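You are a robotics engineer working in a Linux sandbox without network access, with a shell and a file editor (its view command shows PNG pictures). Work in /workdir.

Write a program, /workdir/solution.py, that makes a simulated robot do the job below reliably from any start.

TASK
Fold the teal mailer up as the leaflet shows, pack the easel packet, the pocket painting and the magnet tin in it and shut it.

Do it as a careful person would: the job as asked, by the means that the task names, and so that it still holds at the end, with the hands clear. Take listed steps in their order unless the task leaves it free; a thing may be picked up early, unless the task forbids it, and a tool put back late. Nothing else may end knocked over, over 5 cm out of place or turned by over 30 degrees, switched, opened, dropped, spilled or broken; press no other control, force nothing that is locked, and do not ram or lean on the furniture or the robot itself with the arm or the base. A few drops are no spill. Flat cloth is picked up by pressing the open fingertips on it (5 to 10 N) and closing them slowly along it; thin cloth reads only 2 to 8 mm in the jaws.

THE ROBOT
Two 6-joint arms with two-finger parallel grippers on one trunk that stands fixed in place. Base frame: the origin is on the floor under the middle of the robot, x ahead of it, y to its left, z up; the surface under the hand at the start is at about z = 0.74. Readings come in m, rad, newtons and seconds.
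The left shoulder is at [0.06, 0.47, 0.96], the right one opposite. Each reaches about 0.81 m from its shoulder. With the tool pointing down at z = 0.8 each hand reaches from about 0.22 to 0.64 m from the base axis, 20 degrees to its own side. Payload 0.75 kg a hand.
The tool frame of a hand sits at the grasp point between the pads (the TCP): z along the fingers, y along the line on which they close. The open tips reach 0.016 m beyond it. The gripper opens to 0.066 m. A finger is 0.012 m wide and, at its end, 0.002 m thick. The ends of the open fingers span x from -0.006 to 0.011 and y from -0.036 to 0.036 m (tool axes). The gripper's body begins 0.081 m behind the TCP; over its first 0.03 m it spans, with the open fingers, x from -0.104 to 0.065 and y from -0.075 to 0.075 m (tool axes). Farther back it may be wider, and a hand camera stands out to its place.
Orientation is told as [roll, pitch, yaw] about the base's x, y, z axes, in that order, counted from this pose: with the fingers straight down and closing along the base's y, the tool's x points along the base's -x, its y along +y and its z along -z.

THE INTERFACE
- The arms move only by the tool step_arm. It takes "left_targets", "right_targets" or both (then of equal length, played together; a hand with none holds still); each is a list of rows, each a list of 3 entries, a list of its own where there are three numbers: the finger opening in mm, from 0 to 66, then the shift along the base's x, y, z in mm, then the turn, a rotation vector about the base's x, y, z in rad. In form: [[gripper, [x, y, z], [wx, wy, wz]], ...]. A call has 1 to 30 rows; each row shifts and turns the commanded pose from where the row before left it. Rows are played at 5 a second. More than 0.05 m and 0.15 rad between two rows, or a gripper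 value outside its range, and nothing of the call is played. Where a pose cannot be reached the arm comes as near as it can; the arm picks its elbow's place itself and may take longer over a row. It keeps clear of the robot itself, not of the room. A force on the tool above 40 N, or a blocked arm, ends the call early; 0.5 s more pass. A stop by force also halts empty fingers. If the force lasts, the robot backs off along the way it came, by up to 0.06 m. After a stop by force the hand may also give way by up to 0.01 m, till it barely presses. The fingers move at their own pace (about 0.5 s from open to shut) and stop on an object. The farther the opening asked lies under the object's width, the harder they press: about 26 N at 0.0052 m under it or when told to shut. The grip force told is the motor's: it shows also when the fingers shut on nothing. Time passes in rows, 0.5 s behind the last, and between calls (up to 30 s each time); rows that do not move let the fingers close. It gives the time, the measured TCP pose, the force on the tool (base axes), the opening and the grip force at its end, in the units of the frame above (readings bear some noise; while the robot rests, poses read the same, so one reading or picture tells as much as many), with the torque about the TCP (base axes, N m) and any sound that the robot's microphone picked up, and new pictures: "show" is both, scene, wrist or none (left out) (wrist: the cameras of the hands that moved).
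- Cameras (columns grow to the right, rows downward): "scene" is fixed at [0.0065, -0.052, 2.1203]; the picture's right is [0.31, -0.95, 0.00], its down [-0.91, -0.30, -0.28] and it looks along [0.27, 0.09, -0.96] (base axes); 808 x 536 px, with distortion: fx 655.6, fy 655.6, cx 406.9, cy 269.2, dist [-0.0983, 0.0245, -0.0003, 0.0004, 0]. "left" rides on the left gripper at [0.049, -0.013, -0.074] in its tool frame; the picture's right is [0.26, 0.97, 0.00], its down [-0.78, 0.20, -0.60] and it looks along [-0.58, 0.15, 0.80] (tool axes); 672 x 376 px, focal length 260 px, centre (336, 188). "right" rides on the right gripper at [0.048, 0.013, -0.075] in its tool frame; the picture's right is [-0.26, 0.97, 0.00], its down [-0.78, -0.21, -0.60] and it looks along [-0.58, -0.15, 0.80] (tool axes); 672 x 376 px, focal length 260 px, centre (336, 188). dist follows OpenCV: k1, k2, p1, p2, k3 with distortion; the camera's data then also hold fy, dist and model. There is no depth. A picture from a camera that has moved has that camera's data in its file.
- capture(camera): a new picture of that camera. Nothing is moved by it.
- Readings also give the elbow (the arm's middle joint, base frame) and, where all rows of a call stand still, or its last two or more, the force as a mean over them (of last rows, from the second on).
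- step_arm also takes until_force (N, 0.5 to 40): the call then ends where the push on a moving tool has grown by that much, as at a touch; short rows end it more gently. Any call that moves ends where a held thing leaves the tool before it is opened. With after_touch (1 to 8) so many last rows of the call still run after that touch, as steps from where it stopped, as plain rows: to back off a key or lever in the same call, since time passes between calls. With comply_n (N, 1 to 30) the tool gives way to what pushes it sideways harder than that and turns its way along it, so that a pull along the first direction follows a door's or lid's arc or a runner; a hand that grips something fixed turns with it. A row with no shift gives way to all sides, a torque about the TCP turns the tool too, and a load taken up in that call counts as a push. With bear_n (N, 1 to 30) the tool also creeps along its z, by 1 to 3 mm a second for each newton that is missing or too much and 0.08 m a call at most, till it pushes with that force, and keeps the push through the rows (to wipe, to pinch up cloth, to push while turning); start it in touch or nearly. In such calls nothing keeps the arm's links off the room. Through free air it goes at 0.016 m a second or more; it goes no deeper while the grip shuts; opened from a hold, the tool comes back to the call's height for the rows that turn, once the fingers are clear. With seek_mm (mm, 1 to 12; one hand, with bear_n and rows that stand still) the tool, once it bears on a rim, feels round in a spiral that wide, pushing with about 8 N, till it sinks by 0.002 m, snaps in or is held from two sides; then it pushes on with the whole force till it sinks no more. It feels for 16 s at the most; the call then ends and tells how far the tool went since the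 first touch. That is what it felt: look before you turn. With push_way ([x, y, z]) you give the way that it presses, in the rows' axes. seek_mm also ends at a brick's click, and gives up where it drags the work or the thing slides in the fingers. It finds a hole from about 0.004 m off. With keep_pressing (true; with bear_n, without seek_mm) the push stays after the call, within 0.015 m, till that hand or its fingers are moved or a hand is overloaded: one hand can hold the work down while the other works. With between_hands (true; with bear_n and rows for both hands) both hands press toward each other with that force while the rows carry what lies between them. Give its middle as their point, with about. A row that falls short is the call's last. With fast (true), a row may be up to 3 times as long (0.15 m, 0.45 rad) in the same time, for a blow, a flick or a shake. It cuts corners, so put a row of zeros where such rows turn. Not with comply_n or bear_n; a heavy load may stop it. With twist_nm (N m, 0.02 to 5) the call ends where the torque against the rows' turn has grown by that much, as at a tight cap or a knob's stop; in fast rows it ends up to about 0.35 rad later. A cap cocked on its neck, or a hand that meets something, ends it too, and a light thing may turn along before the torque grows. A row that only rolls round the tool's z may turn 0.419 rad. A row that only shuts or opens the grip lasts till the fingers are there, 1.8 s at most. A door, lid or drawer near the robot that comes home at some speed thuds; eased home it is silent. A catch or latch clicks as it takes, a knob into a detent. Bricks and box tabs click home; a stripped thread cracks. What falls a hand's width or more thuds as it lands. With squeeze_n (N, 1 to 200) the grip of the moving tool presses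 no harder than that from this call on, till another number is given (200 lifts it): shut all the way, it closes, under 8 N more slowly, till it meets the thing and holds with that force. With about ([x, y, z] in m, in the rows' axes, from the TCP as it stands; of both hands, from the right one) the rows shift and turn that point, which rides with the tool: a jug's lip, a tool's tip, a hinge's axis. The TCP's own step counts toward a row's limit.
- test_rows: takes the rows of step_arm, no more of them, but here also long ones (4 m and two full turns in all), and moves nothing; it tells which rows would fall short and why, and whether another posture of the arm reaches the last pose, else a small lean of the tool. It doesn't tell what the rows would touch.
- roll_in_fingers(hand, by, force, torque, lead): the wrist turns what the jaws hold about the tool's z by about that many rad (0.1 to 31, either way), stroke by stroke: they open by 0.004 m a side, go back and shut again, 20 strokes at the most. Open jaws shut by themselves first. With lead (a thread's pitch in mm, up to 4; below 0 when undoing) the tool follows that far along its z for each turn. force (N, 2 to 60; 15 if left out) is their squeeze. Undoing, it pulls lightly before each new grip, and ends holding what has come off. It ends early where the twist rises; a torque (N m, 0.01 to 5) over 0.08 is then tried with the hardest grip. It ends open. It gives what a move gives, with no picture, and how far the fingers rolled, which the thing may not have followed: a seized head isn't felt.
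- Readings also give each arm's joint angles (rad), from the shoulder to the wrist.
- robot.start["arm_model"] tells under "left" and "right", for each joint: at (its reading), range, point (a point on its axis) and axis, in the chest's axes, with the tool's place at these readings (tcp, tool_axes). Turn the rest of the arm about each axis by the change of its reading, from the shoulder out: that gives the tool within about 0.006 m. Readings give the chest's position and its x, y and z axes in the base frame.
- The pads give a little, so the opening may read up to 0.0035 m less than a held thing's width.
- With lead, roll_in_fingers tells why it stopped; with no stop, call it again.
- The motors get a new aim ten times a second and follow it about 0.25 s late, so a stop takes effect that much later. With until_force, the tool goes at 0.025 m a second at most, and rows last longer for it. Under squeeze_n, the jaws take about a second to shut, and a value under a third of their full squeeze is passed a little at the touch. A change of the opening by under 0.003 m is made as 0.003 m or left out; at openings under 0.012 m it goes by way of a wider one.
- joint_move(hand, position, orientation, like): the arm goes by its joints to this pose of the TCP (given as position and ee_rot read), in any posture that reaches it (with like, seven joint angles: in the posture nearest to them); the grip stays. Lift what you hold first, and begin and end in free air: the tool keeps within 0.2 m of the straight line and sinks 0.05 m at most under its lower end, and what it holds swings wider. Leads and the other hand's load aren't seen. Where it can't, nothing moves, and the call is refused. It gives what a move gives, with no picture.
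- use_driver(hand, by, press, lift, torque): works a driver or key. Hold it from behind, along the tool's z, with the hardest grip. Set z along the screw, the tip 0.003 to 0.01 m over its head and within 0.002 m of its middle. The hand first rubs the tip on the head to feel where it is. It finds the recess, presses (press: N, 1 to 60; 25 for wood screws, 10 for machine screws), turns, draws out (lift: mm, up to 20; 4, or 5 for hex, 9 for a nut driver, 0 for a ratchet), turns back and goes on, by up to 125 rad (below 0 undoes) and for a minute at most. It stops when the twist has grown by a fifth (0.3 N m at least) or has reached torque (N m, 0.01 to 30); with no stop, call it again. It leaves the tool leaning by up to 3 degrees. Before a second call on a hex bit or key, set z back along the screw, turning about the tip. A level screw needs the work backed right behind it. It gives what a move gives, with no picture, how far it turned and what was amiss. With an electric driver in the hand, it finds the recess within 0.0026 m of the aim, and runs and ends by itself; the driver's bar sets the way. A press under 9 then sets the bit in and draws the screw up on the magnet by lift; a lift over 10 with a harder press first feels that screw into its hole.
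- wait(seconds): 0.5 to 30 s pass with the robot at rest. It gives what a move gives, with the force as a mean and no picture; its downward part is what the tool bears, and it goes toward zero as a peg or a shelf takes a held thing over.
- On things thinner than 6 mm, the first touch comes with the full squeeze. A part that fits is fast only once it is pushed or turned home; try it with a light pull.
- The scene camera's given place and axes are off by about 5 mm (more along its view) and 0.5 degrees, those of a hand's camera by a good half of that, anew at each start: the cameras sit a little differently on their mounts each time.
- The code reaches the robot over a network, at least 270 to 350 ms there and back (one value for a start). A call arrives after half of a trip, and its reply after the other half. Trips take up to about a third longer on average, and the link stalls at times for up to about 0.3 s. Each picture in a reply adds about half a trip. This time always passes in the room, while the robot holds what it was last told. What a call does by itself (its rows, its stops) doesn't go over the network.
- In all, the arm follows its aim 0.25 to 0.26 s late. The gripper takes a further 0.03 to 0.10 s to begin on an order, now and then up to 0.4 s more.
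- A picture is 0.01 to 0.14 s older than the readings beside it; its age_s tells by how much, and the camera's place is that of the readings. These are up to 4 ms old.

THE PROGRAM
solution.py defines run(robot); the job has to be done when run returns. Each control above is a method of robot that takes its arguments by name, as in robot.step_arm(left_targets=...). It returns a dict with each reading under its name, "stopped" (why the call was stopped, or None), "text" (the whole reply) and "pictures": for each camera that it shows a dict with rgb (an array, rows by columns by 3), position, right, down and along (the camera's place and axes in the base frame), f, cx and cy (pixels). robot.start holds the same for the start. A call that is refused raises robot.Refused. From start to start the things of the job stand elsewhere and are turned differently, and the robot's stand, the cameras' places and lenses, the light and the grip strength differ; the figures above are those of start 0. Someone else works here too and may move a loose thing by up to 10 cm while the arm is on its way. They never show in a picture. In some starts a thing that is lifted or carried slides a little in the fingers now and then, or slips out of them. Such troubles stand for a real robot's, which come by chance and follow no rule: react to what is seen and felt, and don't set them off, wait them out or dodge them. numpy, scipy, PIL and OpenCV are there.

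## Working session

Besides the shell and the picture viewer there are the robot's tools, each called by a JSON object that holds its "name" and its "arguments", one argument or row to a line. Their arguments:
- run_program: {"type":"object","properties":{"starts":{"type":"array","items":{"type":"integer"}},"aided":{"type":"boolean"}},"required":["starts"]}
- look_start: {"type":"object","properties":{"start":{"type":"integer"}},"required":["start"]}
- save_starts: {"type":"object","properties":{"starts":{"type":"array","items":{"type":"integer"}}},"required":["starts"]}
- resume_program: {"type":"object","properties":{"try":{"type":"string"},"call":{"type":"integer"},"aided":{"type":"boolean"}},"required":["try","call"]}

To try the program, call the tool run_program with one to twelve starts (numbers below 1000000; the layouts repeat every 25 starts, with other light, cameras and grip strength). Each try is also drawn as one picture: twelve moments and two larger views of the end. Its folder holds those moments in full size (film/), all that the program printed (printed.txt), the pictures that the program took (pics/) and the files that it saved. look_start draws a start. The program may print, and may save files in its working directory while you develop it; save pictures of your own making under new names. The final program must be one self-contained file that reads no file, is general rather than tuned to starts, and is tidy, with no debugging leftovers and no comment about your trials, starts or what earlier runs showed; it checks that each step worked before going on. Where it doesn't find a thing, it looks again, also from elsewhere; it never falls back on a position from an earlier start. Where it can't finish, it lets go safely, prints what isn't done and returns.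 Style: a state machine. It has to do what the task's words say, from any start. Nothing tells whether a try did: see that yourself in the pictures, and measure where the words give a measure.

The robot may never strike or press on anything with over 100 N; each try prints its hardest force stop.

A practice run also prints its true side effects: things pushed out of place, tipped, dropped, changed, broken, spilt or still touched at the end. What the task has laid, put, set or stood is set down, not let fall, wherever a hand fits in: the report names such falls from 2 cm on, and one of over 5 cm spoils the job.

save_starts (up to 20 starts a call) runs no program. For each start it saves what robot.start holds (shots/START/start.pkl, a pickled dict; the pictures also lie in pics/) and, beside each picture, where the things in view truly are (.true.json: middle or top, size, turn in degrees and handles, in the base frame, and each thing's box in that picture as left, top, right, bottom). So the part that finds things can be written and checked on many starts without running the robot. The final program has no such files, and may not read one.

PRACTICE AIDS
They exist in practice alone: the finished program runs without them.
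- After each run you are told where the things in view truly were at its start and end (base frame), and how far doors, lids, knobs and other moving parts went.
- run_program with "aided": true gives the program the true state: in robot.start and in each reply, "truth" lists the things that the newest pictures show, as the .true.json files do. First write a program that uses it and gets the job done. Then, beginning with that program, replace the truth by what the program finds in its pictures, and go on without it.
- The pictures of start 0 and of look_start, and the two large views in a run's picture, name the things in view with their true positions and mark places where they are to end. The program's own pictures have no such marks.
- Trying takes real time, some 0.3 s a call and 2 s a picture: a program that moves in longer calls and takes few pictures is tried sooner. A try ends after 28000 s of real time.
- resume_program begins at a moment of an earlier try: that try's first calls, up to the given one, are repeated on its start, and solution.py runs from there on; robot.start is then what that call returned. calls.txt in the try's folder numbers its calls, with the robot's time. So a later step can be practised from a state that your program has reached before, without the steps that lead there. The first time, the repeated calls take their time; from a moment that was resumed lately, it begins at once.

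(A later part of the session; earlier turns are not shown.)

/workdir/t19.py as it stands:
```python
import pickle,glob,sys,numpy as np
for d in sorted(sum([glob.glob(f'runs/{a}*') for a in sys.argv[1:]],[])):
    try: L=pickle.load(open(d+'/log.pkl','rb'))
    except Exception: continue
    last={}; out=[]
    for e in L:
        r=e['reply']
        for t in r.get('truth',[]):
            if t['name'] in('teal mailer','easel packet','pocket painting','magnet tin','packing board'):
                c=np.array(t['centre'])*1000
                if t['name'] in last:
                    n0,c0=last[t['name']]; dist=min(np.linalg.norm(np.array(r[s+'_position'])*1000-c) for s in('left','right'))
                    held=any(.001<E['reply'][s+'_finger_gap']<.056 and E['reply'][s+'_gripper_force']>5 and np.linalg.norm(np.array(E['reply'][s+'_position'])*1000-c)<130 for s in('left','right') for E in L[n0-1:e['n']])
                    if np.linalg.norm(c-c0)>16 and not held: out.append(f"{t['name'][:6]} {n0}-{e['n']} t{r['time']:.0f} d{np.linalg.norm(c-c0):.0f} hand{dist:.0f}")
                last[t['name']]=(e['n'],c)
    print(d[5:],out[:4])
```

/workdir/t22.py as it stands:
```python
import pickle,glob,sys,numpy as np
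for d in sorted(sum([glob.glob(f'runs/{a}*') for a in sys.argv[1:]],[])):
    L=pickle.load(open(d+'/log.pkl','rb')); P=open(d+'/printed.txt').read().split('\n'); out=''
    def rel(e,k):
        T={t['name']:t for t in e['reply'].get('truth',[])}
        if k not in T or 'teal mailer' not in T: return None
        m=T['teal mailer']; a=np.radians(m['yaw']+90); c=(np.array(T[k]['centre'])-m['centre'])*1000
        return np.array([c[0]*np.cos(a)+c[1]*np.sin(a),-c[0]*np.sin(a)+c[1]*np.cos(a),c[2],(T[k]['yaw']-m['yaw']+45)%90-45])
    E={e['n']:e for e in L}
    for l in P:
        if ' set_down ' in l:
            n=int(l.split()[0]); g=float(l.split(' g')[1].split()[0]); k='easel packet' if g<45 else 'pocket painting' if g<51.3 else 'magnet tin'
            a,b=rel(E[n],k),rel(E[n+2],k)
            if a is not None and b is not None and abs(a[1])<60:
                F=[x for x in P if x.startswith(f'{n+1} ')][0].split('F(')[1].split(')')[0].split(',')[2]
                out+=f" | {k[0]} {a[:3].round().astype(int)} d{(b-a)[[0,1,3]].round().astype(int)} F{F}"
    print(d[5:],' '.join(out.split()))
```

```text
truly, parts that move: teal mailer left wall top turns from 90 (shut) to 0 (open) degrees: -0 at the start, -0 to 98.2 on the way, 93.6 at the end; teal mailer left inner wall turns from 90 (shut) to 0 (open) degrees: -0 at the start, -0 to 105 on the way, 85.8 at the end; teal mailer left front ear turns from 90 (shut) to 0 (open) degrees: -0 at the start, -21.1 to 164.2 on the way, 89.5 at the end; teal mailer left outer wall turns from 90 (shut) to 0 (open) degrees: 0 at the start, 0 to 90.4 on the way, 89.6 at the end; teal mailer right outer wall turns from 90 (shut) to 0 (open) degrees: 0 at the start, 0 to 90.5 on the way, 89.6 at the end; teal mailer right wall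 top turns from 90 (shut) to 0 (open) degrees: -0 at the start, -0 to 98 on the way, 88.9 at the end; teal mailer right front ear turns from 90 (shut) to 0 (open) degrees: -0 at the start, -21.1 to 165.5 on the way, 89.5 at the end; teal mailer right inner wall turns from 90 (shut) to 0 (open) degrees: -0 at the start, -0 to 105.7 on the way, 90.5 at the end
                                                                                                                                                                                                                                                                                                                                                                                                                                                                                                                                                                                                                                                                                                                                                                                                                                                                                                                                                                                                                                                                                                                                                                                                                                                                                                                                                                                                                                                                                                                                                                                                                                                                                                                                                                                                                                                                                                                                                                                                                                                                                                                       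                                                                                                                                                                                                                                                                                                                                                                                                                                                                           .

start 64: the program ran to its end; ended at 1146 s after 410 calls; force stops 0; side effects: none; picture: runs/069_start64/film.png
truly, at the start (base frame, m): teal mailer middle [0.282, -0.012, 0.75], turned -90.0 degrees; easel packet middle [0.404, -0.325, 0.757], turned 178.0 degrees; teal mailer inside top [0.286, -0.012, 0.752], turned -90.0 degrees; pocket painting middle [0.411, 0.347, 0.757], turned -84.0 degrees; magnet tin middle [0.494, 0.286, 0.757], turned -73.0 degrees; teal mailer right back ear middle [0.369, -0.12, 0.75], turned to 0.0 degrees (shut 90.0, open 0.0); teal mailer right outer wall middle [0.282, -0.135, 0.75], turned to 0.0 degrees (shut 90.0, open 0.0); teal mailer back wall middle [0.371, -0.012, 0.75], turned to -0.0 degrees (shut 90.0, open 0.0); packing board middle [0.362, -0.012, 0.744], turned -90.0 degrees; teal mailer right wall top middle [0.282, -0.172, 0.75], turned to -0.0 degrees (shut 90.0, open 0.0); teal mailer right lid wing middle [0.457, -0.114, 0.75], turned to 0.0 degrees (shut 90.0, open 0.0); teal mailer right inner wall middle [0.282, -0.21, 0.75], turned to -0.0 degrees (shut 90.0, open 0.0); teal mailer left inner wall middle [0.282, 0.186, 0.75], turned to -0.0 degrees (shut 90.0, open 0.0); teal mailer lid middle [0.458, -0.012, 0.75], turned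 to -0.0 degrees (shut 90.0, open 0.0); teal mailer right front ear middle [0.195, -0.12, 0.75], turned to -0.0 degrees (shut 90.0, open 0.0); teal mailer left wall top middle [0.282, 0.149, 0.75], turned to -0.0 degrees (shut 90.0, open 0.0)
truly, at the end (base frame, m): teal mailer right wall top middle [0.361, -0.099, 0.82], turned to 86.3 degrees (shut 90.0, open 0.0); teal mailer left wall top middle [0.345, 0.071, 0.82], turned to 86.8 degrees (shut 90.0, open 0.0); teal mailer right lid wing middle [0.362, -0.091, 0.792], turned to 89.2 degrees (shut 90.0, open 0.0); teal mailer right outer wall middle [0.361, -0.102, 0.785], turned to 89.6 degrees (shut 90.0, open 0.0); teal mailer left lid wing middle [0.348, 0.063, 0.792], turned to 89.2 degrees (shut 90.0, open 0.0); teal mailer left outer wall middle [0.345, 0.074, 0.785], turned to 89.6 degrees (shut 90.0, open 0.0); teal mailer right inner wall middle [0.361, -0.095, 0.786], turned to 93.1 degrees (shut 90.0, open 0.0); teal mailer left inner wall middle [0.346, 0.067, 0.786], turned to 92.6 degrees (shut 90.0, open 0.0); teal mailer lid middle [0.353, -0.014, 0.817], turned to 91.5 degrees (shut 90.0, open 0.0); teal mailer front wall middle [0.299, -0.019, 0.785], turned to 89.3 degrees (shut 90.0, open 0.0); teal mailer tuck flap middle [0.302, -0.019, 0.784], turned to 88.1 degrees (shut 90.0, open 0.0); teal mailer back wall middle [0.406, -0.009, 0.785], turned to 91.1 degrees (shut 90.0, open 0.0); packing board middle [0.364, -0.012, 0.744], turned -90.0 degrees
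truly, parts that move: teal mailer right back ear turns from 90 (shut) to 0 (open) degrees: 0 at the start, 0 to 156 on the way, 89.5 at the end; teal mailer right outer wall turns from 90 (shut) to 0 (open) degrees: 0 at the start, 0 to 90.7 on the way, 89.6 at the end; teal mailer back wall turns from 90 (shut) to 0 (open) degrees: -0 at the start, -0 to 91.1 on the way, 91.1 at the end; teal mailer right wall top turns from 90 (shut) to 0 (open) degrees: -0 at the start, -0 to 97.2 on the way, 86.3 at the end; teal mailer right lid wing turns from 90 (shut) to 0 (open) degrees: 0 at the start, 0 to 148 on the way, 89.2 at the end; teal mailer right inner wall turns from 90 (shut) to 0 (open) degrees: -0 at the start, -0 to 106.8 on the way, 93.1 at the end; teal mailer left inner wall turns from 90 (shut) to 0 (open) degrees: -0 at the start, -0 to 104.3 on the way, 92.6 at the end; teal mailer lid turns from 90 (shut) to 0 (open) degrees: -0 at the start, -2.2 to 91.5 on the way, 91.5 at the end
                                                                                                                                                                                                                                                                                                                                                                                                                                                                                                                                                                                                                                                                                                                                                                                                                                                                                                                                                                                                                                                                                                                                                                                                                                                                                                                                                                                                                                        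                                                                                                                                                                                                                                                                                                                                                                                                                                                                                                                                                                                                                                                                                                                                                                                                                                                                                                                                                                                                                                                                                                                                                          .

start 65: the program ran to its end; ended at 1187 s after 432 calls; force stops 0; side effects: none; picture: runs/069_start65/film.png
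truly, at the start (base frame, m): teal mailer middle [0.278, -0.061, 0.75], turned -90.0 degrees; easel packet middle [0.39, -0.432, 0.757], turned 23.0 degrees; teal mailer inside top [0.282, -0.061, 0.752], turned -90.0 degrees; pocket painting middle [0.387, 0.179, 0.757], turned 14.0 degrees; magnet tin middle [0.349, 0.297, 0.757], turned -52.0 degrees; teal mailer right back ear middle [0.364, -0.17, 0.75], turned to 0.0 degrees (shut 90.0, open 0.0); teal mailer right lid wing middle [0.452, -0.165, 0.75], turned to 0.0 degrees (shut 90.0, open 0.0); teal mailer right outer wall middle [0.277, -0.184, 0.75], turned to 0.0 degrees (shut 90.0, open 0.0); teal mailer right wall top middle [0.276, -0.222, 0.75], turned to -0.0 degrees (shut 90.0, open 0.0); teal mailer back wall middle [0.366, -0.061, 0.75], turned to -0.0 degrees (shut 90.0, open 0.0); teal mailer right inner wall middle [0.276, -0.259, 0.75], turned to -0.0 degrees (shut 90.0, open 0.0); packing board middle [0.358, -0.061, 0.744], turned -90.0 degrees; teal mailer lid middle [0.453, -0.062, 0.75], turned to -0.0 degrees (shut 90.0, open 0.0); teal mailer left inner wall middle [0.279, 0.137, 0.75], turned to -0.0 degrees (shut 90.0, open 0.0); teal mailer right front ear middle [0.19, -0.169, 0.75], turned to -0.0 degrees (shut 90.0, open 0.0); teal mailer left wall top middle [0.279, 0.1, 0.75], turned to -0.0 degrees (shut 90.0, open 0.0)
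truly, at the end (base frame, m): teal mailer left wall top middle [0.355, 0.077, 0.819], turned to 93.7 degrees (shut 90.0, open 0.0); teal mailer right wall top middle [0.377, -0.092, 0.82], turned to 86.1 degrees (shut 90.0, open 0.0); teal mailer left lid wing middle [0.357, 0.07, 0.792], turned to 89.1 degrees (shut 90.0, open 0.0); teal mailer left outer wall middle [0.354, 0.08, 0.785], turned to 89.6 degrees (shut 90.0, open 0.0); teal mailer left inner wall middle [0.355, 0.073, 0.785], turned to 85.7 degrees (shut 90.0, open 0.0); teal mailer right lid wing middle [0.378, -0.084, 0.792], turned to 89.2 degrees (shut 90.0, open 0.0); teal mailer right outer wall middle [0.377, -0.095, 0.785], turned to 89.6 degrees (shut 90.0, open 0.0); teal mailer right inner wall middle [0.376, -0.088, 0.786], turned to 93.3 degrees (shut 90.0, open 0.0); teal mailer lid middle [0.366, -0.007, 0.817], turned to 91.5 degrees (shut 90.0, open 0.0); teal mailer front wall middle [0.312, -0.014, 0.785], turned to 89.3 degrees (shut 90.0, open 0.0); teal mailer tuck flap middle [0.315, -0.014, 0.784], turned to 88.2 degrees (shut 90.0, open 0.0); packing board middle [0.36, -0.063, 0.744], turned -91.0 degrees; teal mailer back wall middle [0.419, 0.0, 0.785], turned to 91.1 degrees (shut 90.0, open 0.0); mailer leaflet middle [0.724, -0.044, 0.873], turned -89.0 degrees
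truly, parts that move: teal mailer right back ear turns from 90 (shut) to 0 (open) degrees: 0 at the start, 0 to 156.7 on the way, 89.5 at the end; teal mailer right lid wing turns from 90 (shut) to 0 (open) degrees: 0 at the start, 0 to 143.5 on the way, 89.2 at the end; teal mailer right outer wall turns from 90 (shut) to 0 (open) degrees: 0 at the start, 0 to 90.5 on the way, 89.6 at the end; teal mailer right wall top turns from 90 (shut) to 0 (open) degrees: -0 at the start, -0.1 to 97.3 on the way, 86.1 at the end; teal mailer back wall turns from 90 (shut) to 0 (open) degrees: -0 at the start, -0.2 to 91.1 on the way, 91.1 at the end; teal mailer right inner wall turns from 90 (shut) to 0 (open) degrees: -0 at the start, -0 to 104.3 on the way, 93.3 at the end; teal mailer lid turns from 90 (shut) to 0 (open) degrees: -0 at the start, -1.9 to 91.5 on the way, 91.5 at the end; teal mailer left inner wall turns from 90 (shut) to 0 (open) degrees: -0 at the start, -0 to 107.7 on the way, 85.7 at the end
                                                                                                                                                                                                                                                                                                                                                                                                                                                                                                                                                                                                                                                                                                                                                                                                                                                                                                                                                                                                                                                                                                                                                                                                                                                                                                                                                                                                                                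                                                                                                                                                                                                                                                                                                                                                                                                                                                                                                                                                                                                                                                                                                                                                                                                                                                                                                                                                                                                                                                                                                                                                                  .

start 66: the program ran to its end; ended at 1180 s after 417 calls; force stops 0; side effects: none; picture: runs/069_start66/film.png
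truly, at the start (base frame, m): teal mailer middle [0.329, 0.124, 0.75], turned -90.0 degrees; easel packet middle [0.388, -0.222, 0.757], turned 141.0 degrees; teal mailer inside top [0.333, 0.124, 0.752], turned -90.0 degrees; pocket painting middle [0.501, 0.473, 0.757], turned -174.0 degrees; magnet tin middle [0.516, 0.315, 0.757], turned -138.0 degrees; teal mailer right outer wall middle [0.329, 0.001, 0.75], turned to 0.0 degrees (shut 90.0, open 0.0); teal mailer right wall top middle [0.329, -0.036, 0.75], turned to -0.0 degrees (shut 90.0, open 0.0); teal mailer right back ear middle [0.416, 0.016, 0.75], turned to 0.0 degrees (shut 90.0, open 0.0); teal mailer right inner wall middle [0.329, -0.074, 0.75], turned to -0.0 degrees (shut 90.0, open 0.0); teal mailer right front ear middle [0.242, 0.015, 0.75], turned to -0.0 degrees (shut 90.0, open 0.0); teal mailer back wall middle [0.418, 0.124, 0.75], turned to -0.0 degrees (shut 90.0, open 0.0); packing board middle [0.409, 0.124, 0.744], turned -90.0 degrees; teal mailer front wall middle [0.241, 0.124, 0.75], turned to 0.0 degrees (shut 90.0, open 0.0); teal mailer right lid wing middle [0.504, 0.022, 0.75], turned to 0.0 degrees (shut 90.0, open 0.0); teal mailer left inner wall middle [0.329, 0.322, 0.75], turned to -0.0 degrees (shut 90.0, open 0.0); teal mailer lid middle [0.504, 0.124, 0.75], turned to -0.0 degrees (shut 90.0, open 0.0)
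truly, at the end (base frame, m): teal mailer right wall top middle [0.362, -0.094, 0.82], turned to 86.1 degrees (shut 90.0, open 0.0); teal mailer left wall top middle [0.352, 0.076, 0.82], turned to 84.9 degrees (shut 90.0, open 0.0); teal mailer right lid wing middle [0.363, -0.086, 0.792], turned to 89.2 degrees (shut 90.0, open 0.0); teal mailer right outer wall middle [0.362, -0.097, 0.785], turned to 89.6 degrees (shut 90.0, open 0.0); teal mailer right inner wall middle [0.361, -0.09, 0.786], turned to 93.3 degrees (shut 90.0, open 0.0); teal mailer left lid wing middle [0.354, 0.068, 0.792], turned to 89.2 degrees (shut 90.0, open 0.0); teal mailer left outer wall middle [0.352, 0.079, 0.785], turned to 89.6 degrees (shut 90.0, open 0.0); teal mailer left inner wall middle [0.352, 0.072, 0.786], turned to 94.4 degrees (shut 90.0, open 0.0); teal mailer lid middle [0.357, -0.009, 0.817], turned to 91.5 degrees (shut 90.0, open 0.0); teal mailer front wall middle [0.302, -0.012, 0.785], turned to 89.3 degrees (shut 90.0, open 0.0); teal mailer tuck flap middle [0.305, -0.012, 0.784], turned to 88.2 degrees (shut 90.0, open 0.0); packing board middle [0.41, 0.124, 0.744], turned -90.0 degrees; teal mailer back wall middle [0.41, -0.006, 0.785], turned to 91.1 degrees (shut 90.0, open 0.0)
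truly, parts that move: teal mailer right outer wall turns from 90 (shut) to 0 (open) degrees: 0 at the start, 0 to 90.6 on the way, 89.6 at the end; teal mailer right wall top turns from 90 (shut) to 0 (open) degrees: -0 at the start, -0.1 to 98.1 on the way, 86.1 at the end; teal mailer right back ear turns from 90 (shut) to 0 (open) degrees: 0 at the start, 0 to 157.1 on the way, 89.5 at the end; teal mailer right inner wall turns from 90 (shut) to 0 (open) degrees: -0 at the start, -0 to 104.6 on the way, 93.3 at the end; teal mailer right front ear turns from 90 (shut) to 0 (open) degrees: -0 at the start, -23.1 to 164.7 on the way, 89.5 at the end; teal mailer back wall turns from 90 (shut) to 0 (open) degrees: -0 at the start, -0 to 91.1 on the way, 91.1 at the end; teal mailer front wall turns from 90 (shut) to 0 (open) degrees: 0 at the start, 0 to 145 on the way, 89.3 at the end; teal mailer right lid wing turns from 90 (shut) to 0 (open) degrees: 0 at the start, 0 to 144.3 on the way, 89.2 at the end
                                                                                                                                                                                                                                                                                                                                                                                                                                                                                                                                                                                                                                                                                                                                                                                                                                                                                                                                                                                                                                                                                                                                                                                                                                                                                                                                                                                                                             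                                                                                                                                                                                                                                                                                                                                                                                                                                                                                                                                                                                                                                                                                                                                                                                                                                                                                                                                                                                                                                                                                                                                                                     .

start 68: the program ran to its end; ended at 1147 s after 413 calls; force stops 0; side effects: none; picture: runs/069_start68/film.png
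truly, at the start (base frame, m): teal mailer middle [0.333, 0.124, 0.75], turned -91.0 degrees; easel packet middle [0.365, -0.226, 0.757], turned 85.0 degrees; teal mailer inside top [0.337, 0.124, 0.752], turned -91.0 degrees; pocket painting middle [0.424, 0.435, 0.757], turned 103.0 degrees; magnet tin middle [0.527, 0.445, 0.757], turned 87.0 degrees; teal mailer right outer wall middle [0.331, 0.001, 0.75], turned to 0.0 degrees (shut 90.0, open 0.0); teal mailer right wall top middle [0.33, -0.037, 0.75], turned to -0.0 degrees (shut 90.0, open 0.0); teal mailer right back ear middle [0.418, 0.014, 0.75], turned to 0.0 degrees (shut 90.0, open 0.0); teal mailer right inner wall middle [0.33, -0.074, 0.75], turned to -0.0 degrees (shut 90.0, open 0.0); teal mailer back wall middle [0.422, 0.122, 0.75], turned to -0.0 degrees (shut 90.0, open 0.0); packing board middle [0.413, 0.123, 0.744], turned -91.0 degrees; teal mailer front wall middle [0.245, 0.126, 0.75], turned to 0.0 degrees (shut 90.0, open 0.0); teal mailer right lid wing middle [0.507, 0.018, 0.75], turned to 0.0 degrees (shut 90.0, open 0.0); teal mailer lid middle [0.509, 0.121, 0.75], turned to -0.0 degrees (shut 90.0, open 0.0); teal mailer left inner wall middle [0.337, 0.322, 0.75], turned to -0.0 degrees (shut 90.0, open 0.0); teal mailer left wall top middle [0.336, 0.285, 0.75], turned to -0.0 degrees (shut 90.0, open 0.0)
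truly, at the end (base frame, m): teal mailer left wall top middle [0.353, 0.073, 0.82], turned to 85.6 degrees (shut 90.0, open 0.0); teal mailer right wall top middle [0.376, -0.096, 0.82], turned to 85.5 degrees (shut 90.0, open 0.0); teal mailer left outer wall middle [0.352, 0.076, 0.785], turned to 89.6 degrees (shut 90.0, open 0.0); teal mailer right outer wall middle [0.376, -0.099, 0.785], turned to 89.6 degrees (shut 90.0, open 0.0); teal mailer right lid wing middle [0.377, -0.088, 0.792], turned to 89.2 degrees (shut 90.0, open 0.0); teal mailer left lid wing middle [0.356, 0.063, 0.792], turned to 93.9 degrees (shut 90.0, open 0.0); teal mailer left inner wall middle [0.353, 0.069, 0.786], turned to 93.8 degrees (shut 90.0, open 0.0); teal mailer right inner wall middle [0.375, -0.092, 0.786], turned to 93.9 degrees (shut 90.0, open 0.0); teal mailer lid middle [0.365, -0.011, 0.817], turned to 91.5 degrees (shut 90.0, open 0.0); teal mailer front wall middle [0.311, -0.019, 0.785], turned to 89.3 degrees (shut 90.0, open 0.0); teal mailer tuck flap middle [0.313, -0.018, 0.784], turned to 88.1 degrees (shut 90.0, open 0.0); packing board middle [0.416, 0.122, 0.744], turned -91.0 degrees; teal mailer back wall middle [0.417, -0.004, 0.785], turned to 91.0 degrees (shut 90.0, open 0.0)
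truly, parts that move: teal mailer right outer wall turns from 90 (shut) to 0 (open) degrees: 0 at the start, 0 to 90.5 on the way, 89.6 at the end; teal mailer right wall top turns from 90 (shut) to 0 (open) degrees: -0 at the start, -0.1 to 98.3 on the way, 85.5 at the end; teal mailer right back ear turns from 90 (shut) to 0 (open) degrees: 0 at the start, 0 to 155.3 on the way, 89.5 at the end; teal mailer right inner wall turns from 90 (shut) to 0 (open) degrees: -0 at the start, -0 to 106.2 on the way, 93.9 at the end; teal mailer back wall turns from 90 (shut) to 0 (open) degrees: -0 at the start, -0 to 91.1 on the way, 91 at the end; teal mailer front wall turns from 90 (shut) to 0 (open) degrees: 0 at the start, 0 to 144.5 on the way, 89.3 at the end; teal mailer right lid wing turns from 90 (shut) to 0 (open) degrees: 0 at the start, 0 to 145.7 on the way, 89.2 at the end; teal mailer lid turns from 90 (shut) to 0 (open) degrees: -0 at the start, -1.8 to 91.5 on the way, 91.5 at the end
                                                                                                                                                                                                                                                                                                                                                                                                                                                                                                                                                                                                                                                                                                                                                                                                                                                                                                                                                                                                                                                                                                                                                                                                                                                                                                                                                                                                                                           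                                                                                                                                                                                                                                                                                                                                                                                                                                                                                                                                                                                                                                                                                                                                                                                                                                                                                                                                                                                                                                                                                                                                                       .

start 69: the program ran to its end; ended at 1143 s after 421 calls; force stops 0; side effects: none; picture: runs/069_start69/film.png
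truly, at the start (base frame, m): teal mailer middle [0.327, -0.049, 0.75], turned -90.0 degrees; easel packet middle [0.466, -0.268, 0.757], turned -116.0 degrees; teal mailer inside top [0.331, -0.049, 0.752], turned -90.0 degrees; pocket painting middle [0.393, 0.288, 0.757], turned -45.0 degrees; magnet tin middle [0.482, 0.27, 0.757], turned -4.0 degrees; teal mailer right outer wall middle [0.327, -0.172, 0.75], turned to 0.0 degrees (shut 90.0, open 0.0); teal mailer right wall top middle [0.327, -0.21, 0.75], turned to -0.0 degrees (shut 90.0, open 0.0); teal mailer right back ear middle [0.414, -0.158, 0.75], turned to 0.0 degrees (shut 90.0, open 0.0); teal mailer right front ear middle [0.24, -0.157, 0.75], turned to -0.0 degrees (shut 90.0, open 0.0); teal mailer right inner wall middle [0.326, -0.247, 0.75], turned to -0.0 degrees (shut 90.0, open 0.0); teal mailer back wall middle [0.416, -0.049, 0.75], turned to -0.0 degrees (shut 90.0, open 0.0); teal mailer front wall middle [0.239, -0.048, 0.75], turned to 0.0 degrees (shut 90.0, open 0.0); packing board middle [0.407, -0.049, 0.744], turned -90.0 degrees; teal mailer left inner wall middle [0.328, 0.149, 0.75], turned to -0.0 degrees (shut 90.0, open 0.0); teal mailer right lid wing middle [0.502, -0.152, 0.75], turned to 0.0 degrees (shut 90.0, open 0.0); teal mailer left wall top middle [0.328, 0.112, 0.75], turned to -0.0 degrees (shut 90.0, open 0.0)
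truly, at the end (base frame, m): teal mailer right wall top middle [0.384, -0.094, 0.82], turned to 86.0 degrees (shut 90.0, open 0.0); teal mailer left wall top middle [0.366, 0.075, 0.82], turned to 85.4 degrees (shut 90.0, open 0.0); teal mailer right lid wing middle [0.385, -0.086, 0.792], turned to 89.2 degrees (shut 90.0, open 0.0); teal mailer right outer wall middle [0.384, -0.098, 0.785], turned to 89.6 degrees (shut 90.0, open 0.0); teal mailer right inner wall middle [0.384, -0.091, 0.786], turned to 93.4 degrees (shut 90.0, open 0.0); teal mailer left lid wing middle [0.369, 0.068, 0.792], turned to 89.2 degrees (shut 90.0, open 0.0); teal mailer left outer wall middle [0.366, 0.078, 0.785], turned to 89.6 degrees (shut 90.0, open 0.0); teal mailer left inner wall middle [0.366, 0.071, 0.786], turned to 94.0 degrees (shut 90.0, open 0.0); teal mailer lid middle [0.375, -0.01, 0.817], turned to 91.5 degrees (shut 90.0, open 0.0); teal mailer front wall middle [0.321, -0.015, 0.785], turned to 89.3 degrees (shut 90.0, open 0.0); teal mailer tuck flap middle [0.324, -0.015, 0.784], turned to 88.2 degrees (shut 90.0, open 0.0); packing board middle [0.408, -0.05, 0.744], turned -90.0 degrees; teal mailer back wall middle [0.428, -0.004, 0.785], turned to 91.1 degrees (shut 90.0, open 0.0)
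truly, parts that move: teal mailer right outer wall turns from 90 (shut) to 0 (open) degrees: 0 at the start, 0 to 90.6 on the way, 89.6 at the end; teal mailer right wall top turns from 90 (shut) to 0 (open) degrees: -0 at the start, -0 to 98.1 on the way, 86 at the end; teal mailer right back ear turns from 90 (shut) to 0 (open) degrees: 0 at the start, 0 to 156.6 on the way, 89.5 at the end; teal mailer right front ear turns from 90 (shut) to 0 (open) degrees: -0 at the start, -19.5 to 167.4 on the way, 89.5 at the end; teal mailer right inner wall turns from 90 (shut) to 0 (open) degrees: -0 at the start, -0 to 107.7 on the way, 93.4 at the end; teal mailer back wall turns from 90 (shut) to 0 (open) degrees: -0 at the start, -0 to 91.1 on the way, 91.1 at the end; teal mailer front wall turns from 90 (shut) to 0 (open) degrees: 0 at the start, 0 to 143.6 on the way, 89.3 at the end; teal mailer left inner wall turns from 90 (shut) to 0 (open) degrees: -0 at the start, -0 to 104.2 on the way, 94 at the end
                                                                                                                                                                                                                                                                                                                                                                                                                                                                                                                                                                                                                                                                                                                                                                                                                                                                                                                                                                                                                                                                                                                                                                                                                                                                                                                                                                                                                              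                                                                                                                                                                                                                                                                                                                                                                                                                                                                                                                                                                                                                                                                                                                                                                                                                                                                                                                                                                                                                                                                                                                                                                    .

start 70: the program ran to its end; ended at 1348 s after 462 calls; force stops 0; side effects: none; picture: runs/069_start70/film.png
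truly, at the start (base frame, m): teal mailer middle [0.278, -0.093, 0.75], turned -91.0 degrees; easel packet middle [0.431, -0.305, 0.757], turned -86.0 degrees; teal mailer inside top [0.282, -0.093, 0.752], turned -91.0 degrees; pocket painting middle [0.436, 0.213, 0.757], turned -9.0 degrees; magnet tin middle [0.5, 0.12, 0.757], turned -119.0 degrees; teal mailer left inner wall middle [0.282, 0.105, 0.75], turned to -0.0 degrees (shut 90.0, open 0.0); teal mailer right back ear middle [0.363, -0.203, 0.75], turned to 0.0 degrees (shut 90.0, open 0.0); teal mailer left wall top middle [0.281, 0.068, 0.75], turned to -0.0 degrees (shut 90.0, open 0.0); teal mailer left back ear middle [0.367, 0.014, 0.75], turned to 0.0 degrees (shut 90.0, open 0.0); teal mailer left outer wall middle [0.281, 0.03, 0.75], turned to 0.0 degrees (shut 90.0, open 0.0); teal mailer right lid wing middle [0.451, -0.199, 0.75], turned to 0.0 degrees (shut 90.0, open 0.0); teal mailer right outer wall middle [0.275, -0.216, 0.75], turned to 0.0 degrees (shut 90.0, open 0.0); teal mailer back wall middle [0.367, -0.094, 0.75], turned to -0.0 degrees (shut 90.0, open 0.0); teal mailer right wall top middle [0.275, -0.253, 0.75], turned to -0.0 degrees (shut 90.0, open 0.0); packing board middle [0.358, -0.094, 0.744], turned -91.0 degrees; teal mailer right inner wall middle [0.274, -0.291, 0.75], turned to -0.0 degrees (shut 90.0, open 0.0)
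truly, at the end (base frame, m): teal mailer left wall top middle [0.364, 0.066, 0.819], turned to 93.8 degrees (shut 90.0, open 0.0); teal mailer right wall top middle [0.384, -0.104, 0.82], turned to 85.0 degrees (shut 90.0, open 0.0); teal mailer left lid wing middle [0.367, 0.058, 0.792], turned to 89.1 degrees (shut 90.0, open 0.0); teal mailer left outer wall middle [0.364, 0.069, 0.785], turned to 89.6 degrees (shut 90.0, open 0.0); teal mailer left inner wall middle [0.365, 0.062, 0.785], turned to 85.6 degrees (shut 90.0, open 0.0); teal mailer right lid wing middle [0.385, -0.096, 0.792], turned to 89.2 degrees (shut 90.0, open 0.0); teal mailer right outer wall middle [0.385, -0.107, 0.785], turned to 89.6 degrees (shut 90.0, open 0.0); teal mailer right inner wall middle [0.384, -0.1, 0.786], turned to 94.3 degrees (shut 90.0, open 0.0); teal mailer lid middle [0.375, -0.019, 0.817], turned to 91.4 degrees (shut 90.0, open 0.0); packing board middle [0.362, -0.098, 0.744], turned -91.0 degrees; teal mailer front wall middle [0.32, -0.025, 0.785], turned to 89.3 degrees (shut 90.0, open 0.0); teal mailer tuck flap middle [0.323, -0.025, 0.784], turned to 88.2 degrees (shut 90.0, open 0.0); teal mailer back wall middle [0.427, -0.013, 0.785], turned to 91.1 degrees (shut 90.0, open 0.0); mailer leaflet middle [0.726, -0.063, 0.873], turned -96.0 degrees
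truly, parts that move: teal mailer left inner wall turns from 90 (shut) to 0 (open) degrees: -0 at the start, -0 to 104.7 on the way, 85.6 at the end; teal mailer right back ear turns from 90 (shut) to 0 (open) degrees: 0 at the start, 0 to 157.3 on the way, 89.5 at the end; teal mailer left wall top turns from 90 (shut) to 0 (open) degrees: -0 at the start, -0 to 98.2 on the way, 93.8 at the end; teal mailer left back ear turns from 90 (shut) to 0 (open) degrees: 0 at the start, 0 to 159.2 on the way, 89.5 at the end; teal mailer left outer wall turns from 90 (shut) to 0 (open) degrees: 0 at the start, 0 to 90.5 on the way, 89.6 at the end; teal mailer right lid wing turns from 90 (shut) to 0 (open) degrees: 0 at the start, 0 to 147.9 on the way, 89.2 at the end; teal mailer right outer wall turns from 90 (shut) to 0 (open) degrees: 0 at the start, 0 to 90.5 on the way, 89.6 at the end; teal mailer back wall turns from 90 (shut) to 0 (open) degrees: -0 at the start, -0.2 to 91.1 on the way, 91.1 at the end
                                                                                                                                                                                                                                                                                                                                                                                                                                                                                                                                                                                                                                                                                                                                                                                                                                                                                                                                                                                                                                                                                                                                                                                                                                                                                                                                                                                                                                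                                                                                                                                                                                                                                                                                                                                                                                                                                                                                                                                                                                                                                                                                                                                                                                                                                                                                                                                                                                                                                                                                                                                                                  .

start 73: the program ran to its end; ended at 1212 s after 429 calls; force stops 0; side effects: none; picture: runs/069_start73/film.png
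truly, at the start (base frame, m): teal mailer middle [0.331, -0.027, 0.75], turned -89.0 degrees; easel packet middle [0.471, -0.211, 0.757], turned 177.0 degrees; teal mailer inside top [0.335, -0.027, 0.752], turned -89.0 degrees; pocket painting middle [0.498, 0.194, 0.757], turned -139.0 degrees; magnet tin middle [0.348, 0.276, 0.757], turned 57.0 degrees; teal mailer right outer wall middle [0.332, -0.15, 0.75], turned to 0.0 degrees (shut 90.0, open 0.0); teal mailer left wall top middle [0.33, 0.134, 0.75], turned to -0.0 degrees (shut 90.0, open 0.0); teal mailer left inner wall middle [0.329, 0.172, 0.75], turned to -0.0 degrees (shut 90.0, open 0.0); teal mailer right back ear middle [0.419, -0.135, 0.75], turned to 0.0 degrees (shut 90.0, open 0.0); teal mailer back wall middle [0.42, -0.026, 0.75], turned to -0.0 degrees (shut 90.0, open 0.0); teal mailer left outer wall middle [0.33, 0.096, 0.75], turned to 0.0 degrees (shut 90.0, open 0.0); teal mailer right wall top middle [0.333, -0.187, 0.75], turned to -0.0 degrees (shut 90.0, open 0.0); teal mailer right front ear middle [0.245, -0.136, 0.75], turned to -0.0 degrees (shut 90.0, open 0.0); teal mailer front wall middle [0.243, -0.027, 0.75], turned to 0.0 degrees (shut 90.0, open 0.0); packing board middle [0.411, -0.026, 0.744], turned -89.0 degrees; teal mailer left front ear middle [0.243, 0.081, 0.75], turned to -0.0 degrees (shut 90.0, open 0.0)
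truly, at the end (base frame, m): teal mailer right wall top middle [0.376, -0.1, 0.82], turned to 85.8 degrees (shut 90.0, open 0.0); teal mailer left wall top middle [0.366, 0.07, 0.82], turned to 85.4 degrees (shut 90.0, open 0.0); teal mailer right outer wall middle [0.377, -0.104, 0.785], turned to 89.6 degrees (shut 90.0, open 0.0); teal mailer right lid wing middle [0.378, -0.093, 0.792], turned to 89.2 degrees (shut 90.0, open 0.0); teal mailer right inner wall middle [0.376, -0.097, 0.786], turned to 93.6 degrees (shut 90.0, open 0.0); teal mailer left lid wing middle [0.368, 0.062, 0.792], turned to 89.2 degrees (shut 90.0, open 0.0); teal mailer left outer wall middle [0.366, 0.073, 0.785], turned to 89.6 degrees (shut 90.0, open 0.0); teal mailer left inner wall middle [0.366, 0.066, 0.786], turned to 94.0 degrees (shut 90.0, open 0.0); teal mailer lid middle [0.371, -0.015, 0.817], turned to 91.4 degrees (shut 90.0, open 0.0); teal mailer front wall middle [0.317, -0.019, 0.785], turned to 89.3 degrees (shut 90.0, open 0.0); teal mailer tuck flap middle [0.32, -0.019, 0.784], turned to 88.2 degrees (shut 90.0, open 0.0); teal mailer back wall middle [0.424, -0.012, 0.785], turned to 91.1 degrees (shut 90.0, open 0.0); packing board middle [0.412, -0.026, 0.744], turned -89.0 degrees
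truly, parts that move: teal mailer right outer wall turns from 90 (shut) to 0 (open) degrees: 0 at the start, 0 to 90.5 on the way, 89.6 at the end; teal mailer left wall top turns from 90 (shut) to 0 (open) degrees: -0 at the start, -0 to 99.4 on the way, 85.4 at the end; teal mailer left inner wall turns from 90 (shut) to 0 (open) degrees: -0 at the start, -0 to 104.1 on the way, 94 at the end; teal mailer right back ear turns from 90 (shut) to 0 (open) degrees: 0 at the start, 0 to 155.6 on the way, 89.5 at the end; teal mailer back wall turns from 90 (shut) to 0 (open) degrees: -0 at the start, -0.1 to 91.1 on the way, 91.1 at the end; teal mailer left outer wall turns from 90 (shut) to 0 (open) degrees: 0 at the start, 0 to 90.5 on the way, 89.6 at the end; teal mailer right wall top turns from 90 (shut) to 0 (open) degrees: -0 at the start, -0 to 97.4 on the way, 85.8 at the end; teal mailer right front ear turns from 90 (shut) to 0 (open) degrees: -0 at the start, -25.1 to 164.7 on the way, 89.5 at the end
                                                                                                                                                                                                                                                                                                                                                                                                                                                                                                                                                                                                                                                                                                                                                                                                                                                                                                                                                                                                                                                                                                                                                                                                                                                                                                                                                                                                                          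                                                                                                                                                                                                                                                                                                                                                                                                                                                                                                                                                                                                                                                                                                                                                                                                                                                                                                                                                                                                                                                                                                                                                                        .

start 74: the program ran to its end; ended at 1141 s after 411 calls; force stops 0; side effects: none; picture: runs/069_start74/film.png
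truly, at the start (base frame, m): teal mailer middle [0.328, 0.115, 0.75], turned -89.0 degrees; easel packet middle [0.486, -0.14, 0.757], turned 136.0 degrees; teal mailer inside top [0.332, 0.115, 0.752], turned -89.0 degrees; pocket painting middle [0.54, 0.452, 0.757], turned -149.0 degrees; magnet tin middle [0.39, 0.446, 0.757], turned 73.0 degrees; teal mailer right outer wall middle [0.33, -0.008, 0.75], turned to 0.0 degrees (shut 90.0, open 0.0); teal mailer right wall top middle [0.331, -0.046, 0.75], turned to -0.0 degrees (shut 90.0, open 0.0); teal mailer right inner wall middle [0.331, -0.083, 0.75], turned to -0.0 degrees (shut 90.0, open 0.0); teal mailer right back ear middle [0.417, 0.007, 0.75], turned to 0.0 degrees (shut 90.0, open 0.0); teal mailer right front ear middle [0.243, 0.005, 0.75], turned to -0.0 degrees (shut 90.0, open 0.0); teal mailer back wall middle [0.417, 0.116, 0.75], turned to -0.0 degrees (shut 90.0, open 0.0); packing board middle [0.408, 0.116, 0.744], turned -89.0 degrees; teal mailer right lid wing middle [0.505, 0.015, 0.75], turned to 0.0 degrees (shut 90.0, open 0.0); teal mailer front wall middle [0.24, 0.113, 0.75], turned to 0.0 degrees (shut 90.0, open 0.0); teal mailer left inner wall middle [0.325, 0.313, 0.75], turned to -0.0 degrees (shut 90.0, open 0.0); teal mailer lid middle [0.504, 0.118, 0.75], turned to -0.0 degrees (shut 90.0, open 0.0)
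truly, at the end (base frame, m): teal mailer right wall top middle [0.381, -0.098, 0.82], turned to 86.6 degrees (shut 90.0, open 0.0); teal mailer left wall top middle [0.367, 0.072, 0.82], turned to 86.2 degrees (shut 90.0, open 0.0); teal mailer right lid wing middle [0.382, -0.09, 0.792], turned to 89.2 degrees (shut 90.0, open 0.0); teal mailer right outer wall middle [0.382, -0.101, 0.785], turned to 89.6 degrees (shut 90.0, open 0.0); teal mailer right inner wall middle [0.381, -0.094, 0.786], turned to 92.8 degrees (shut 90.0, open 0.0); teal mailer left lid wing middle [0.37, 0.064, 0.792], turned to 89.2 degrees (shut 90.0, open 0.0); teal mailer left outer wall middle [0.367, 0.075, 0.785], turned to 89.6 degrees (shut 90.0, open 0.0); teal mailer left inner wall middle [0.367, 0.068, 0.786], turned to 93.2 degrees (shut 90.0, open 0.0); teal mailer lid middle [0.375, -0.013, 0.817], turned to 91.5 degrees (shut 90.0, open 0.0); packing board middle [0.409, 0.116, 0.744], turned -89.0 degrees; teal mailer front wall middle [0.32, -0.018, 0.785], turned to 89.3 degrees (shut 90.0, open 0.0); teal mailer tuck flap middle [0.323, -0.017, 0.784], turned to 88.1 degrees (shut 90.0, open 0.0); teal mailer back wall middle [0.427, -0.009, 0.785], turned to 91.0 degrees (shut 90.0, open 0.0)
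truly, parts that move: teal mailer right outer wall turns from 90 (shut) to 0 (open) degrees: 0 at the start, 0 to 90.5 on the way, 89.6 at the end; teal mailer right wall top turns from 90 (shut) to 0 (open) degrees: -0 at the start, -0 to 98 on the way, 86.6 at the end; teal mailer right inner wall turns from 90 (shut) to 0 (open) degrees: -0 at the start, -0 to 105.1 on the way, 92.8 at the end; teal mailer right back ear turns from 90 (shut) to 0 (open) degrees: 0 at the start, 0 to 156.5 on the way, 89.5 at the end; teal mailer right front ear turns from 90 (shut) to 0 (open) degrees: -0 at the start, -22.6 to 166.8 on the way, 89.5 at the end; teal mailer back wall turns from 90 (shut) to 0 (open) degrees: -0 at the start, -0.2 to 91.1 on the way, 91 at the end; teal mailer right lid wing turns from 90 (shut) to 0 (open) degrees: 0 at the start, 0 to 153.5 on the way, 89.2 at the end; teal mailer front wall turns from 90 (shut) to 0 (open) degrees: 0 at the start, 0 to 144.8 on the way, 89.3 at the end
                                                                                                                                                                                                                                                                                                                                                                                                                                                                                                                                                                                                                                                                                                                                                                                                                                                                                                                                                                                                                                                                                                                                                                                                                                                                                                                                                                                                                               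                                                                                                                                                                                                                                                                                                                                                                                                                                                                                                                                                                                                                                                                                                                                                                                                                                                                                                                                                                                                                                                                                                                                                                   .
```

```bash
cd /workdir; cp -r src /tmp/src_ctx11a; grep -E "Trouble|UNDONE|CRASH" runs/069_*/printed.txt | cut -c6-200 | sed 's/printed.txt//' | grep -v "UNDONE \[\]"; python t22.py 069 | cut -c1-150; python t19.py 069 2>&1 | cut -c1-200 | tail -15
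```

```text
069_start46/:Trouble in the step 'raise the front wall': the front wall did not lift.
069_start57/:Trouble in the step 'raise the front wall': the front wall did not lift.
069_start70/:Trouble in the step 'make room for the work': the pocket painting has moved.
069_start42 
069_start46 
069_start57 
069_start63 
069_start64 
069_start65 
069_start66 
069_start68 
069_start69 
069_start70 
069_start73 
069_start74 
069_start42 []
069_start46 []
069_start57 []
069_start63 []
069_start64 ['teal m 42-43 t122 d22 hand133']
069_start65 []
069_start66 ['teal m 52-53 t157 d127 hand131']
069_start68 []
069_start69 []
069_start70 ['pocket 30-31 t103 d94 hand100']
069_start73 ['teal m 73-74 t218 d27 hand131']
069_start74 []
```

```bash
cd /workdir; sed -i "s/' set_down ' in l/' lower ' in l/" t22.py; python t22.py 069 | cut -c1-150; for r in 46 57; do awk '/-- raise_front_wall/{f=1} /Trouble/{if(f){print;exit}} f' runs/069_start$r/printed.txt | tr -s ' ' | cut -c1-170; done
```

```text
069_start42 | p [ 5 -1 10] d[0 1 0] F6 | m [ 5 0 26] d[0 0 0] F2 | e [ 6 -1 48] d[0 1 1] F3
069_start46 | p [ 2 -1 10] d[0 1 0] F5 | m [ 4 -2 26] d[0 3 0] F2 | e [ 4 -3 48] d[-1 -1 2] F8
069_start57 | p [ 5 0 10] d[0 0 0] F4 | m [ 7 0 26] d[0 0 0] F1 | e [ 4 0 48] d[0 0 1] F2
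069_start63 | p [ 6 -2 10] d[1 1 0] F7 | m [ 7 -3 26] d[0 6 1] F2 | e [ 1 2 48] d[-1 -3 1] F8
069_start64 | p [ 6 2 10] d[-1 1 0] F6 | m [ 6 2 26] d[0 0 0] F1 | e [ 5 0 48] d[-1 0 0] F3
069_start65 | p [ 4 -3 10] d[ 0 -1 1] F5 | m [ 6 -2 26] d[ 0 -3 -1] F5 | e [ 0 1 48] d[1 4 8] F4
069_start66 | p [ 3 1 10] d[0 0 0] F2 | m [ 4 -1 26] d[0 4 0] F0 | e [ 1 1 48] d[ 0 -2 2] F8
069_start68 | p [ 6 3 10] d[0 1 0] F0 | p [ 6 4 10] d[1 2 0] F0 | e [ 1 -1 47] d[3 0 2] F3
069_start69 | p [ 6 3 10] d[0 0 0] F1 | m [ 5 2 26] d[0 0 1] F0 | e [ 4 0 48] d[ 0 -1 0] F5
069_start70 | p [ 3 1 10] d[1 1 1] F7 | m [ 4 2 26] d[ 1 -1 0] F1 | e [ 3 -5 48] d[ 0 -1 2] F6
069_start73 | p [ 3 -1 10] d[-1 0 0] F5 | m [ 3 0 26] d[ 0 -2 -1] F1 | e [ 6 -4 48] d[-1 0 0] F7
069_start74 | p [ 3 1 10] d[0 1 0] F7 | m [ 7 1 26] d[0 0 0] F1 | e [ 4 1 48] d[0 0 1] F2
-- raise_front_wall
121 - l(-17,237,135) e(0,1,0) F(4,-3,-1) g65.6 | M(362,-16)y0 
122 pinch_ear r(35,-86,97) e(1,-1,1) F(-4,-5,1) g49.6 | M(362,-16)y0 
 see (361,-11)y0 B=43 
123 r(48,-87,39) e(-1,-2,2) F(-4,-4,1) g49.6 | M(362,-16)y0 
124 r(48,-86,39) e(-1,-1,1) F(-4,-4,1) g1.8 | M(362,-16)y0 
125 slide_by_ear r(91,-75,39) e(-1,0,1) F(-6,-7,1) g1.8 | M(405,-6)y0 RBe=90 
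126 r(48,-86,37) e(-1,-1,-1) F(6,7,-2) g50.0 | M(405,-6)y0 RBe=88 
127 r(34,-86,97) e(0,-1,1) F(5,6,-1) g50.0 | M(405,-6)y0 
 see (404,-1)y0 B=43 
128 withdraw r(33,-85,112) e(0,0,2) F(0,0,-4) g50.0 | M(405,-6)y0 
129 r(-66,-156,137) e(-1,-1,2) F(3,3,0) g66.0 | M(405,-6)y0 
 see (403,-1)y0 LFE=-4[0] RFE=-3[0] 
130 - l(-65,156,134) e(0,1,-1) F(-3,3,0) g65.6 | M(405,-6)y0 
 see (403,-1)y1 LFE=-4[0] 
131 hold l(6,30,23) e(0,1,0) F(1,0,2) g65.6 | M(405,-6)y0 
132 l(5,30,4) e(-1,1,2) F(1,-2,24) g65.6 | M(405,-6)y0 
133 lift_front r(-68,-156,138) e(-3,-1,3) F(1,0,0) g66.0 | M(405,-6)y0 
 see (403,-1)y0 LFE=-4[0] RFE=-3[0] 
134 r(-119,-72,70) e(1,-2,0) F(-1,-5,1) g30.0 | M(405,-6)y0 
135 r(-116,-42,18) e(0,-3,-1) F(1,0,2) g30.0 | M(405,-6)y0 
136 r(-117,-43,4) e(0,-4,0) F(-1,-4,9) g29.8 | M(405,-6)y0 
137 l(5,30,5) e(-1,0,2) F(14,0,25) g65.2 r(-106,-41,5) e(2,-2,1) F(-18,-7,3) g32.4 | M(405,-6)y0 
138 r(-59,-53,44) e(26,-14,-6) F(-4,-5,1) g30.0 | M(408,-6)y1 
139 | M(408,-6)y1 
140 l(5,30,4) e(-1,1,2) F(1,-1,26) g65.6 r(-109,-40,56) e(-1,-1,2) F(3,5,-2) g30.0 | M(408,-6)y1 
141 r(-126,-62,72) e(-1,-2,2) F(1,5,-2) g66.0 | M(408,-6)y1 
 see (405,-1)y2 F=2 LFE=-4[0] 
142 r(-65,-155,139) e(0,0,4) F(0,-1,-2) g66.0 | M(408,-6)y1 
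 see (406,-1)y2 LFE=-4[0] RFE=-3[0] 
143 r(-119,-72,70) e(1,-2,0) F(-2,-5,1) g30.0 | M(408,-6)y1 
144 r(-117,-43,18) e(-1,-4,-1) F(0,0,1) g30.0 | M(408,-6)y1 
145 r(-117,-43,4) e(-1,-4,0) F(-1,-4,11) g29.8 | M(408,-6)y1 
146 l(3,29,5) e(-1,1,2) F(14,0,25) g65.4 r(-106,-41,5) e(2,-2,1) F(-19,-10,3) g32.2 | M(408,-6)y1 
147 r(-60,-52,45) e(25,-13,-5) F(-4,-6,1) g30.0 | M(410,-6)y3 
148 | M(410,-6)y3 
149 l(2,30,4) e(-3,1,2) F(0,1,24) g65.6 r(-109,-40,53) e(-1,0,-1) F(2,5,-2) g30.0 | M(410,-6)y3 
150 r(-126,-61,70) e(-1,-1,0) F(2,5,-2) g66.0 | M(410,-6)y3 
 see (408,-1)y3 F=2 LFE=-4[0] 
Trouble in the step 'raise the front wall': the front wall did not lift.
-- raise_front_wall
122 - l(-10,223,134) e(0,0,-1) F(-3,3,1) g65.9 | M(340,2)y-1 
123 pinch_ear r(34,-85,96) e(-1,0,0) F(-3,-5,1) g49.9 | M(340,2)y-1 
 see (347,1)y-1 B=42 
124 r(50,-86,38) e(1,-1,0) F(-5,-6,0) g49.9 | M(340,2)y-1 
125 r(50,-85,38) e(1,0,0) F(-3,-2,1) g2.0 | M(340,2)y-1 
126 slide_by_ear r(109,-83,38) e(-1,0,0) F(-6,-6,2) g2.0 | M(396,2)y0 
127 r(50,-85,38) e(0,0,0) F(5,6,-3) g49.9 | M(396,2)y0 
128 r(34,-85,94) e(0,0,-1) F(6,6,-1) g49.9 | M(396,2)y0 
 see (402,0)y0 B=42 
129 withdraw r(35,-87,110) e(0,-1,0) F(0,0,-4) g49.9 | M(396,2)y0 
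130 r(-65,-155,135) e(0,0,0) F(3,4,-1) g65.9 | M(396,2)y0 
 see (402,2)y0 LFE=-4[0] 
131 - l(-68,157,133) e(-3,2,-2) F(-2,3,0) g65.9 | M(396,2)y0 
 see (404,1)y1 LFE=-4[0] 
132 hold l(3,31,22) e(-3,2,0) F(-1,0,2) g65.9 | M(396,2)y0 
133 l(3,31,4) e(-3,2,1) F(-3,4,25) g65.9 | M(396,2)y0 
134 lift_front r(-66,-154,133) e(-1,1,-2) F(-5,-3,-1) g65.9 | M(396,2)y0 
 see (402,2)y0 LFE=-4[0] RFE=-3[0] 
135 r(-119,-71,69) e(1,-1,-1) F(-3,-5,0) g30.0 | M(396,2)y0 
136 r(-117,-41,17) e(0,-2,-2) F(1,0,1) g30.0 | M(396,2)y0 
137 r(-117,-41,5) e(0,-2,0) F(-2,-4,11) g29.6 | M(396,2)y0 
138 l(4,32,4) e(-3,3,1) F(8,7,24) g65.9 r(-105,-38,5) e(3,1,1) F(-17,-5,9) g33.9 | M(396,2)y0 
139 r(-57,-52,44) e(28,-13,-5) F(-4,-5,1) g30.0 | M(398,1)y2 
140 | M(398,1)y2 
141 l(4,30,4) e(-3,2,1) F(-3,2,25) g65.9 r(-107,-39,53) e(0,0,-1) F(4,6,-1) g30.0 | M(398,1)y2 
142 r(-124,-64,70) e(1,-4,0) F(2,6,-2) g65.9 | M(398,1)y1 
 see (404,-1)y1 F=3 LFE=-4[0] 
143 r(-64,-154,136) e(1,1,1) F(-1,0,-3) g65.9 | M(398,1)y1 
 see (404,1)y1 LFE=-4[0] RFE=-4[0] 
144 r(-120,-72,68) e(0,-2,-2) F(-2,-5,0) g30.0 | M(398,1)y1 
145 r(-117,-43,16) e(-1,-4,-3) F(0,0,2) g30.0 | M(398,1)y1 
146 r(-117,-43,5) e(0,-3,1) F(-2,-3,11) g30.0 | M(398,1)y1 
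147 l(3,32,4) e(-3,2,1) F(9,5,28) g65.9 r(-106,-39,5) e(3,0,1) F(-17,-8,6) g33.5 | M(398,1)y1 
148 r(-59,-53,43) e(26,-13,-7) F(-4,-6,0) g30.0 | M(401,0)y3 
149 | M(401,0)y3 
150 l(2,31,4) e(-4,1,1) F(-2,1,24) g65.9 r(-109,-39,52) e(-2,0,-2) F(3,6,-3) g30.0 | M(401,0)y3 
151 r(-126,-61,68) e(-1,-1,-2) F(2,5,-2) g65.9 | M(401,0)y3 
 see (406,-2)y3 F=3 LFE=-4[0] 
Trouble in the step 'raise the front wall': the front wall did not lift.
```

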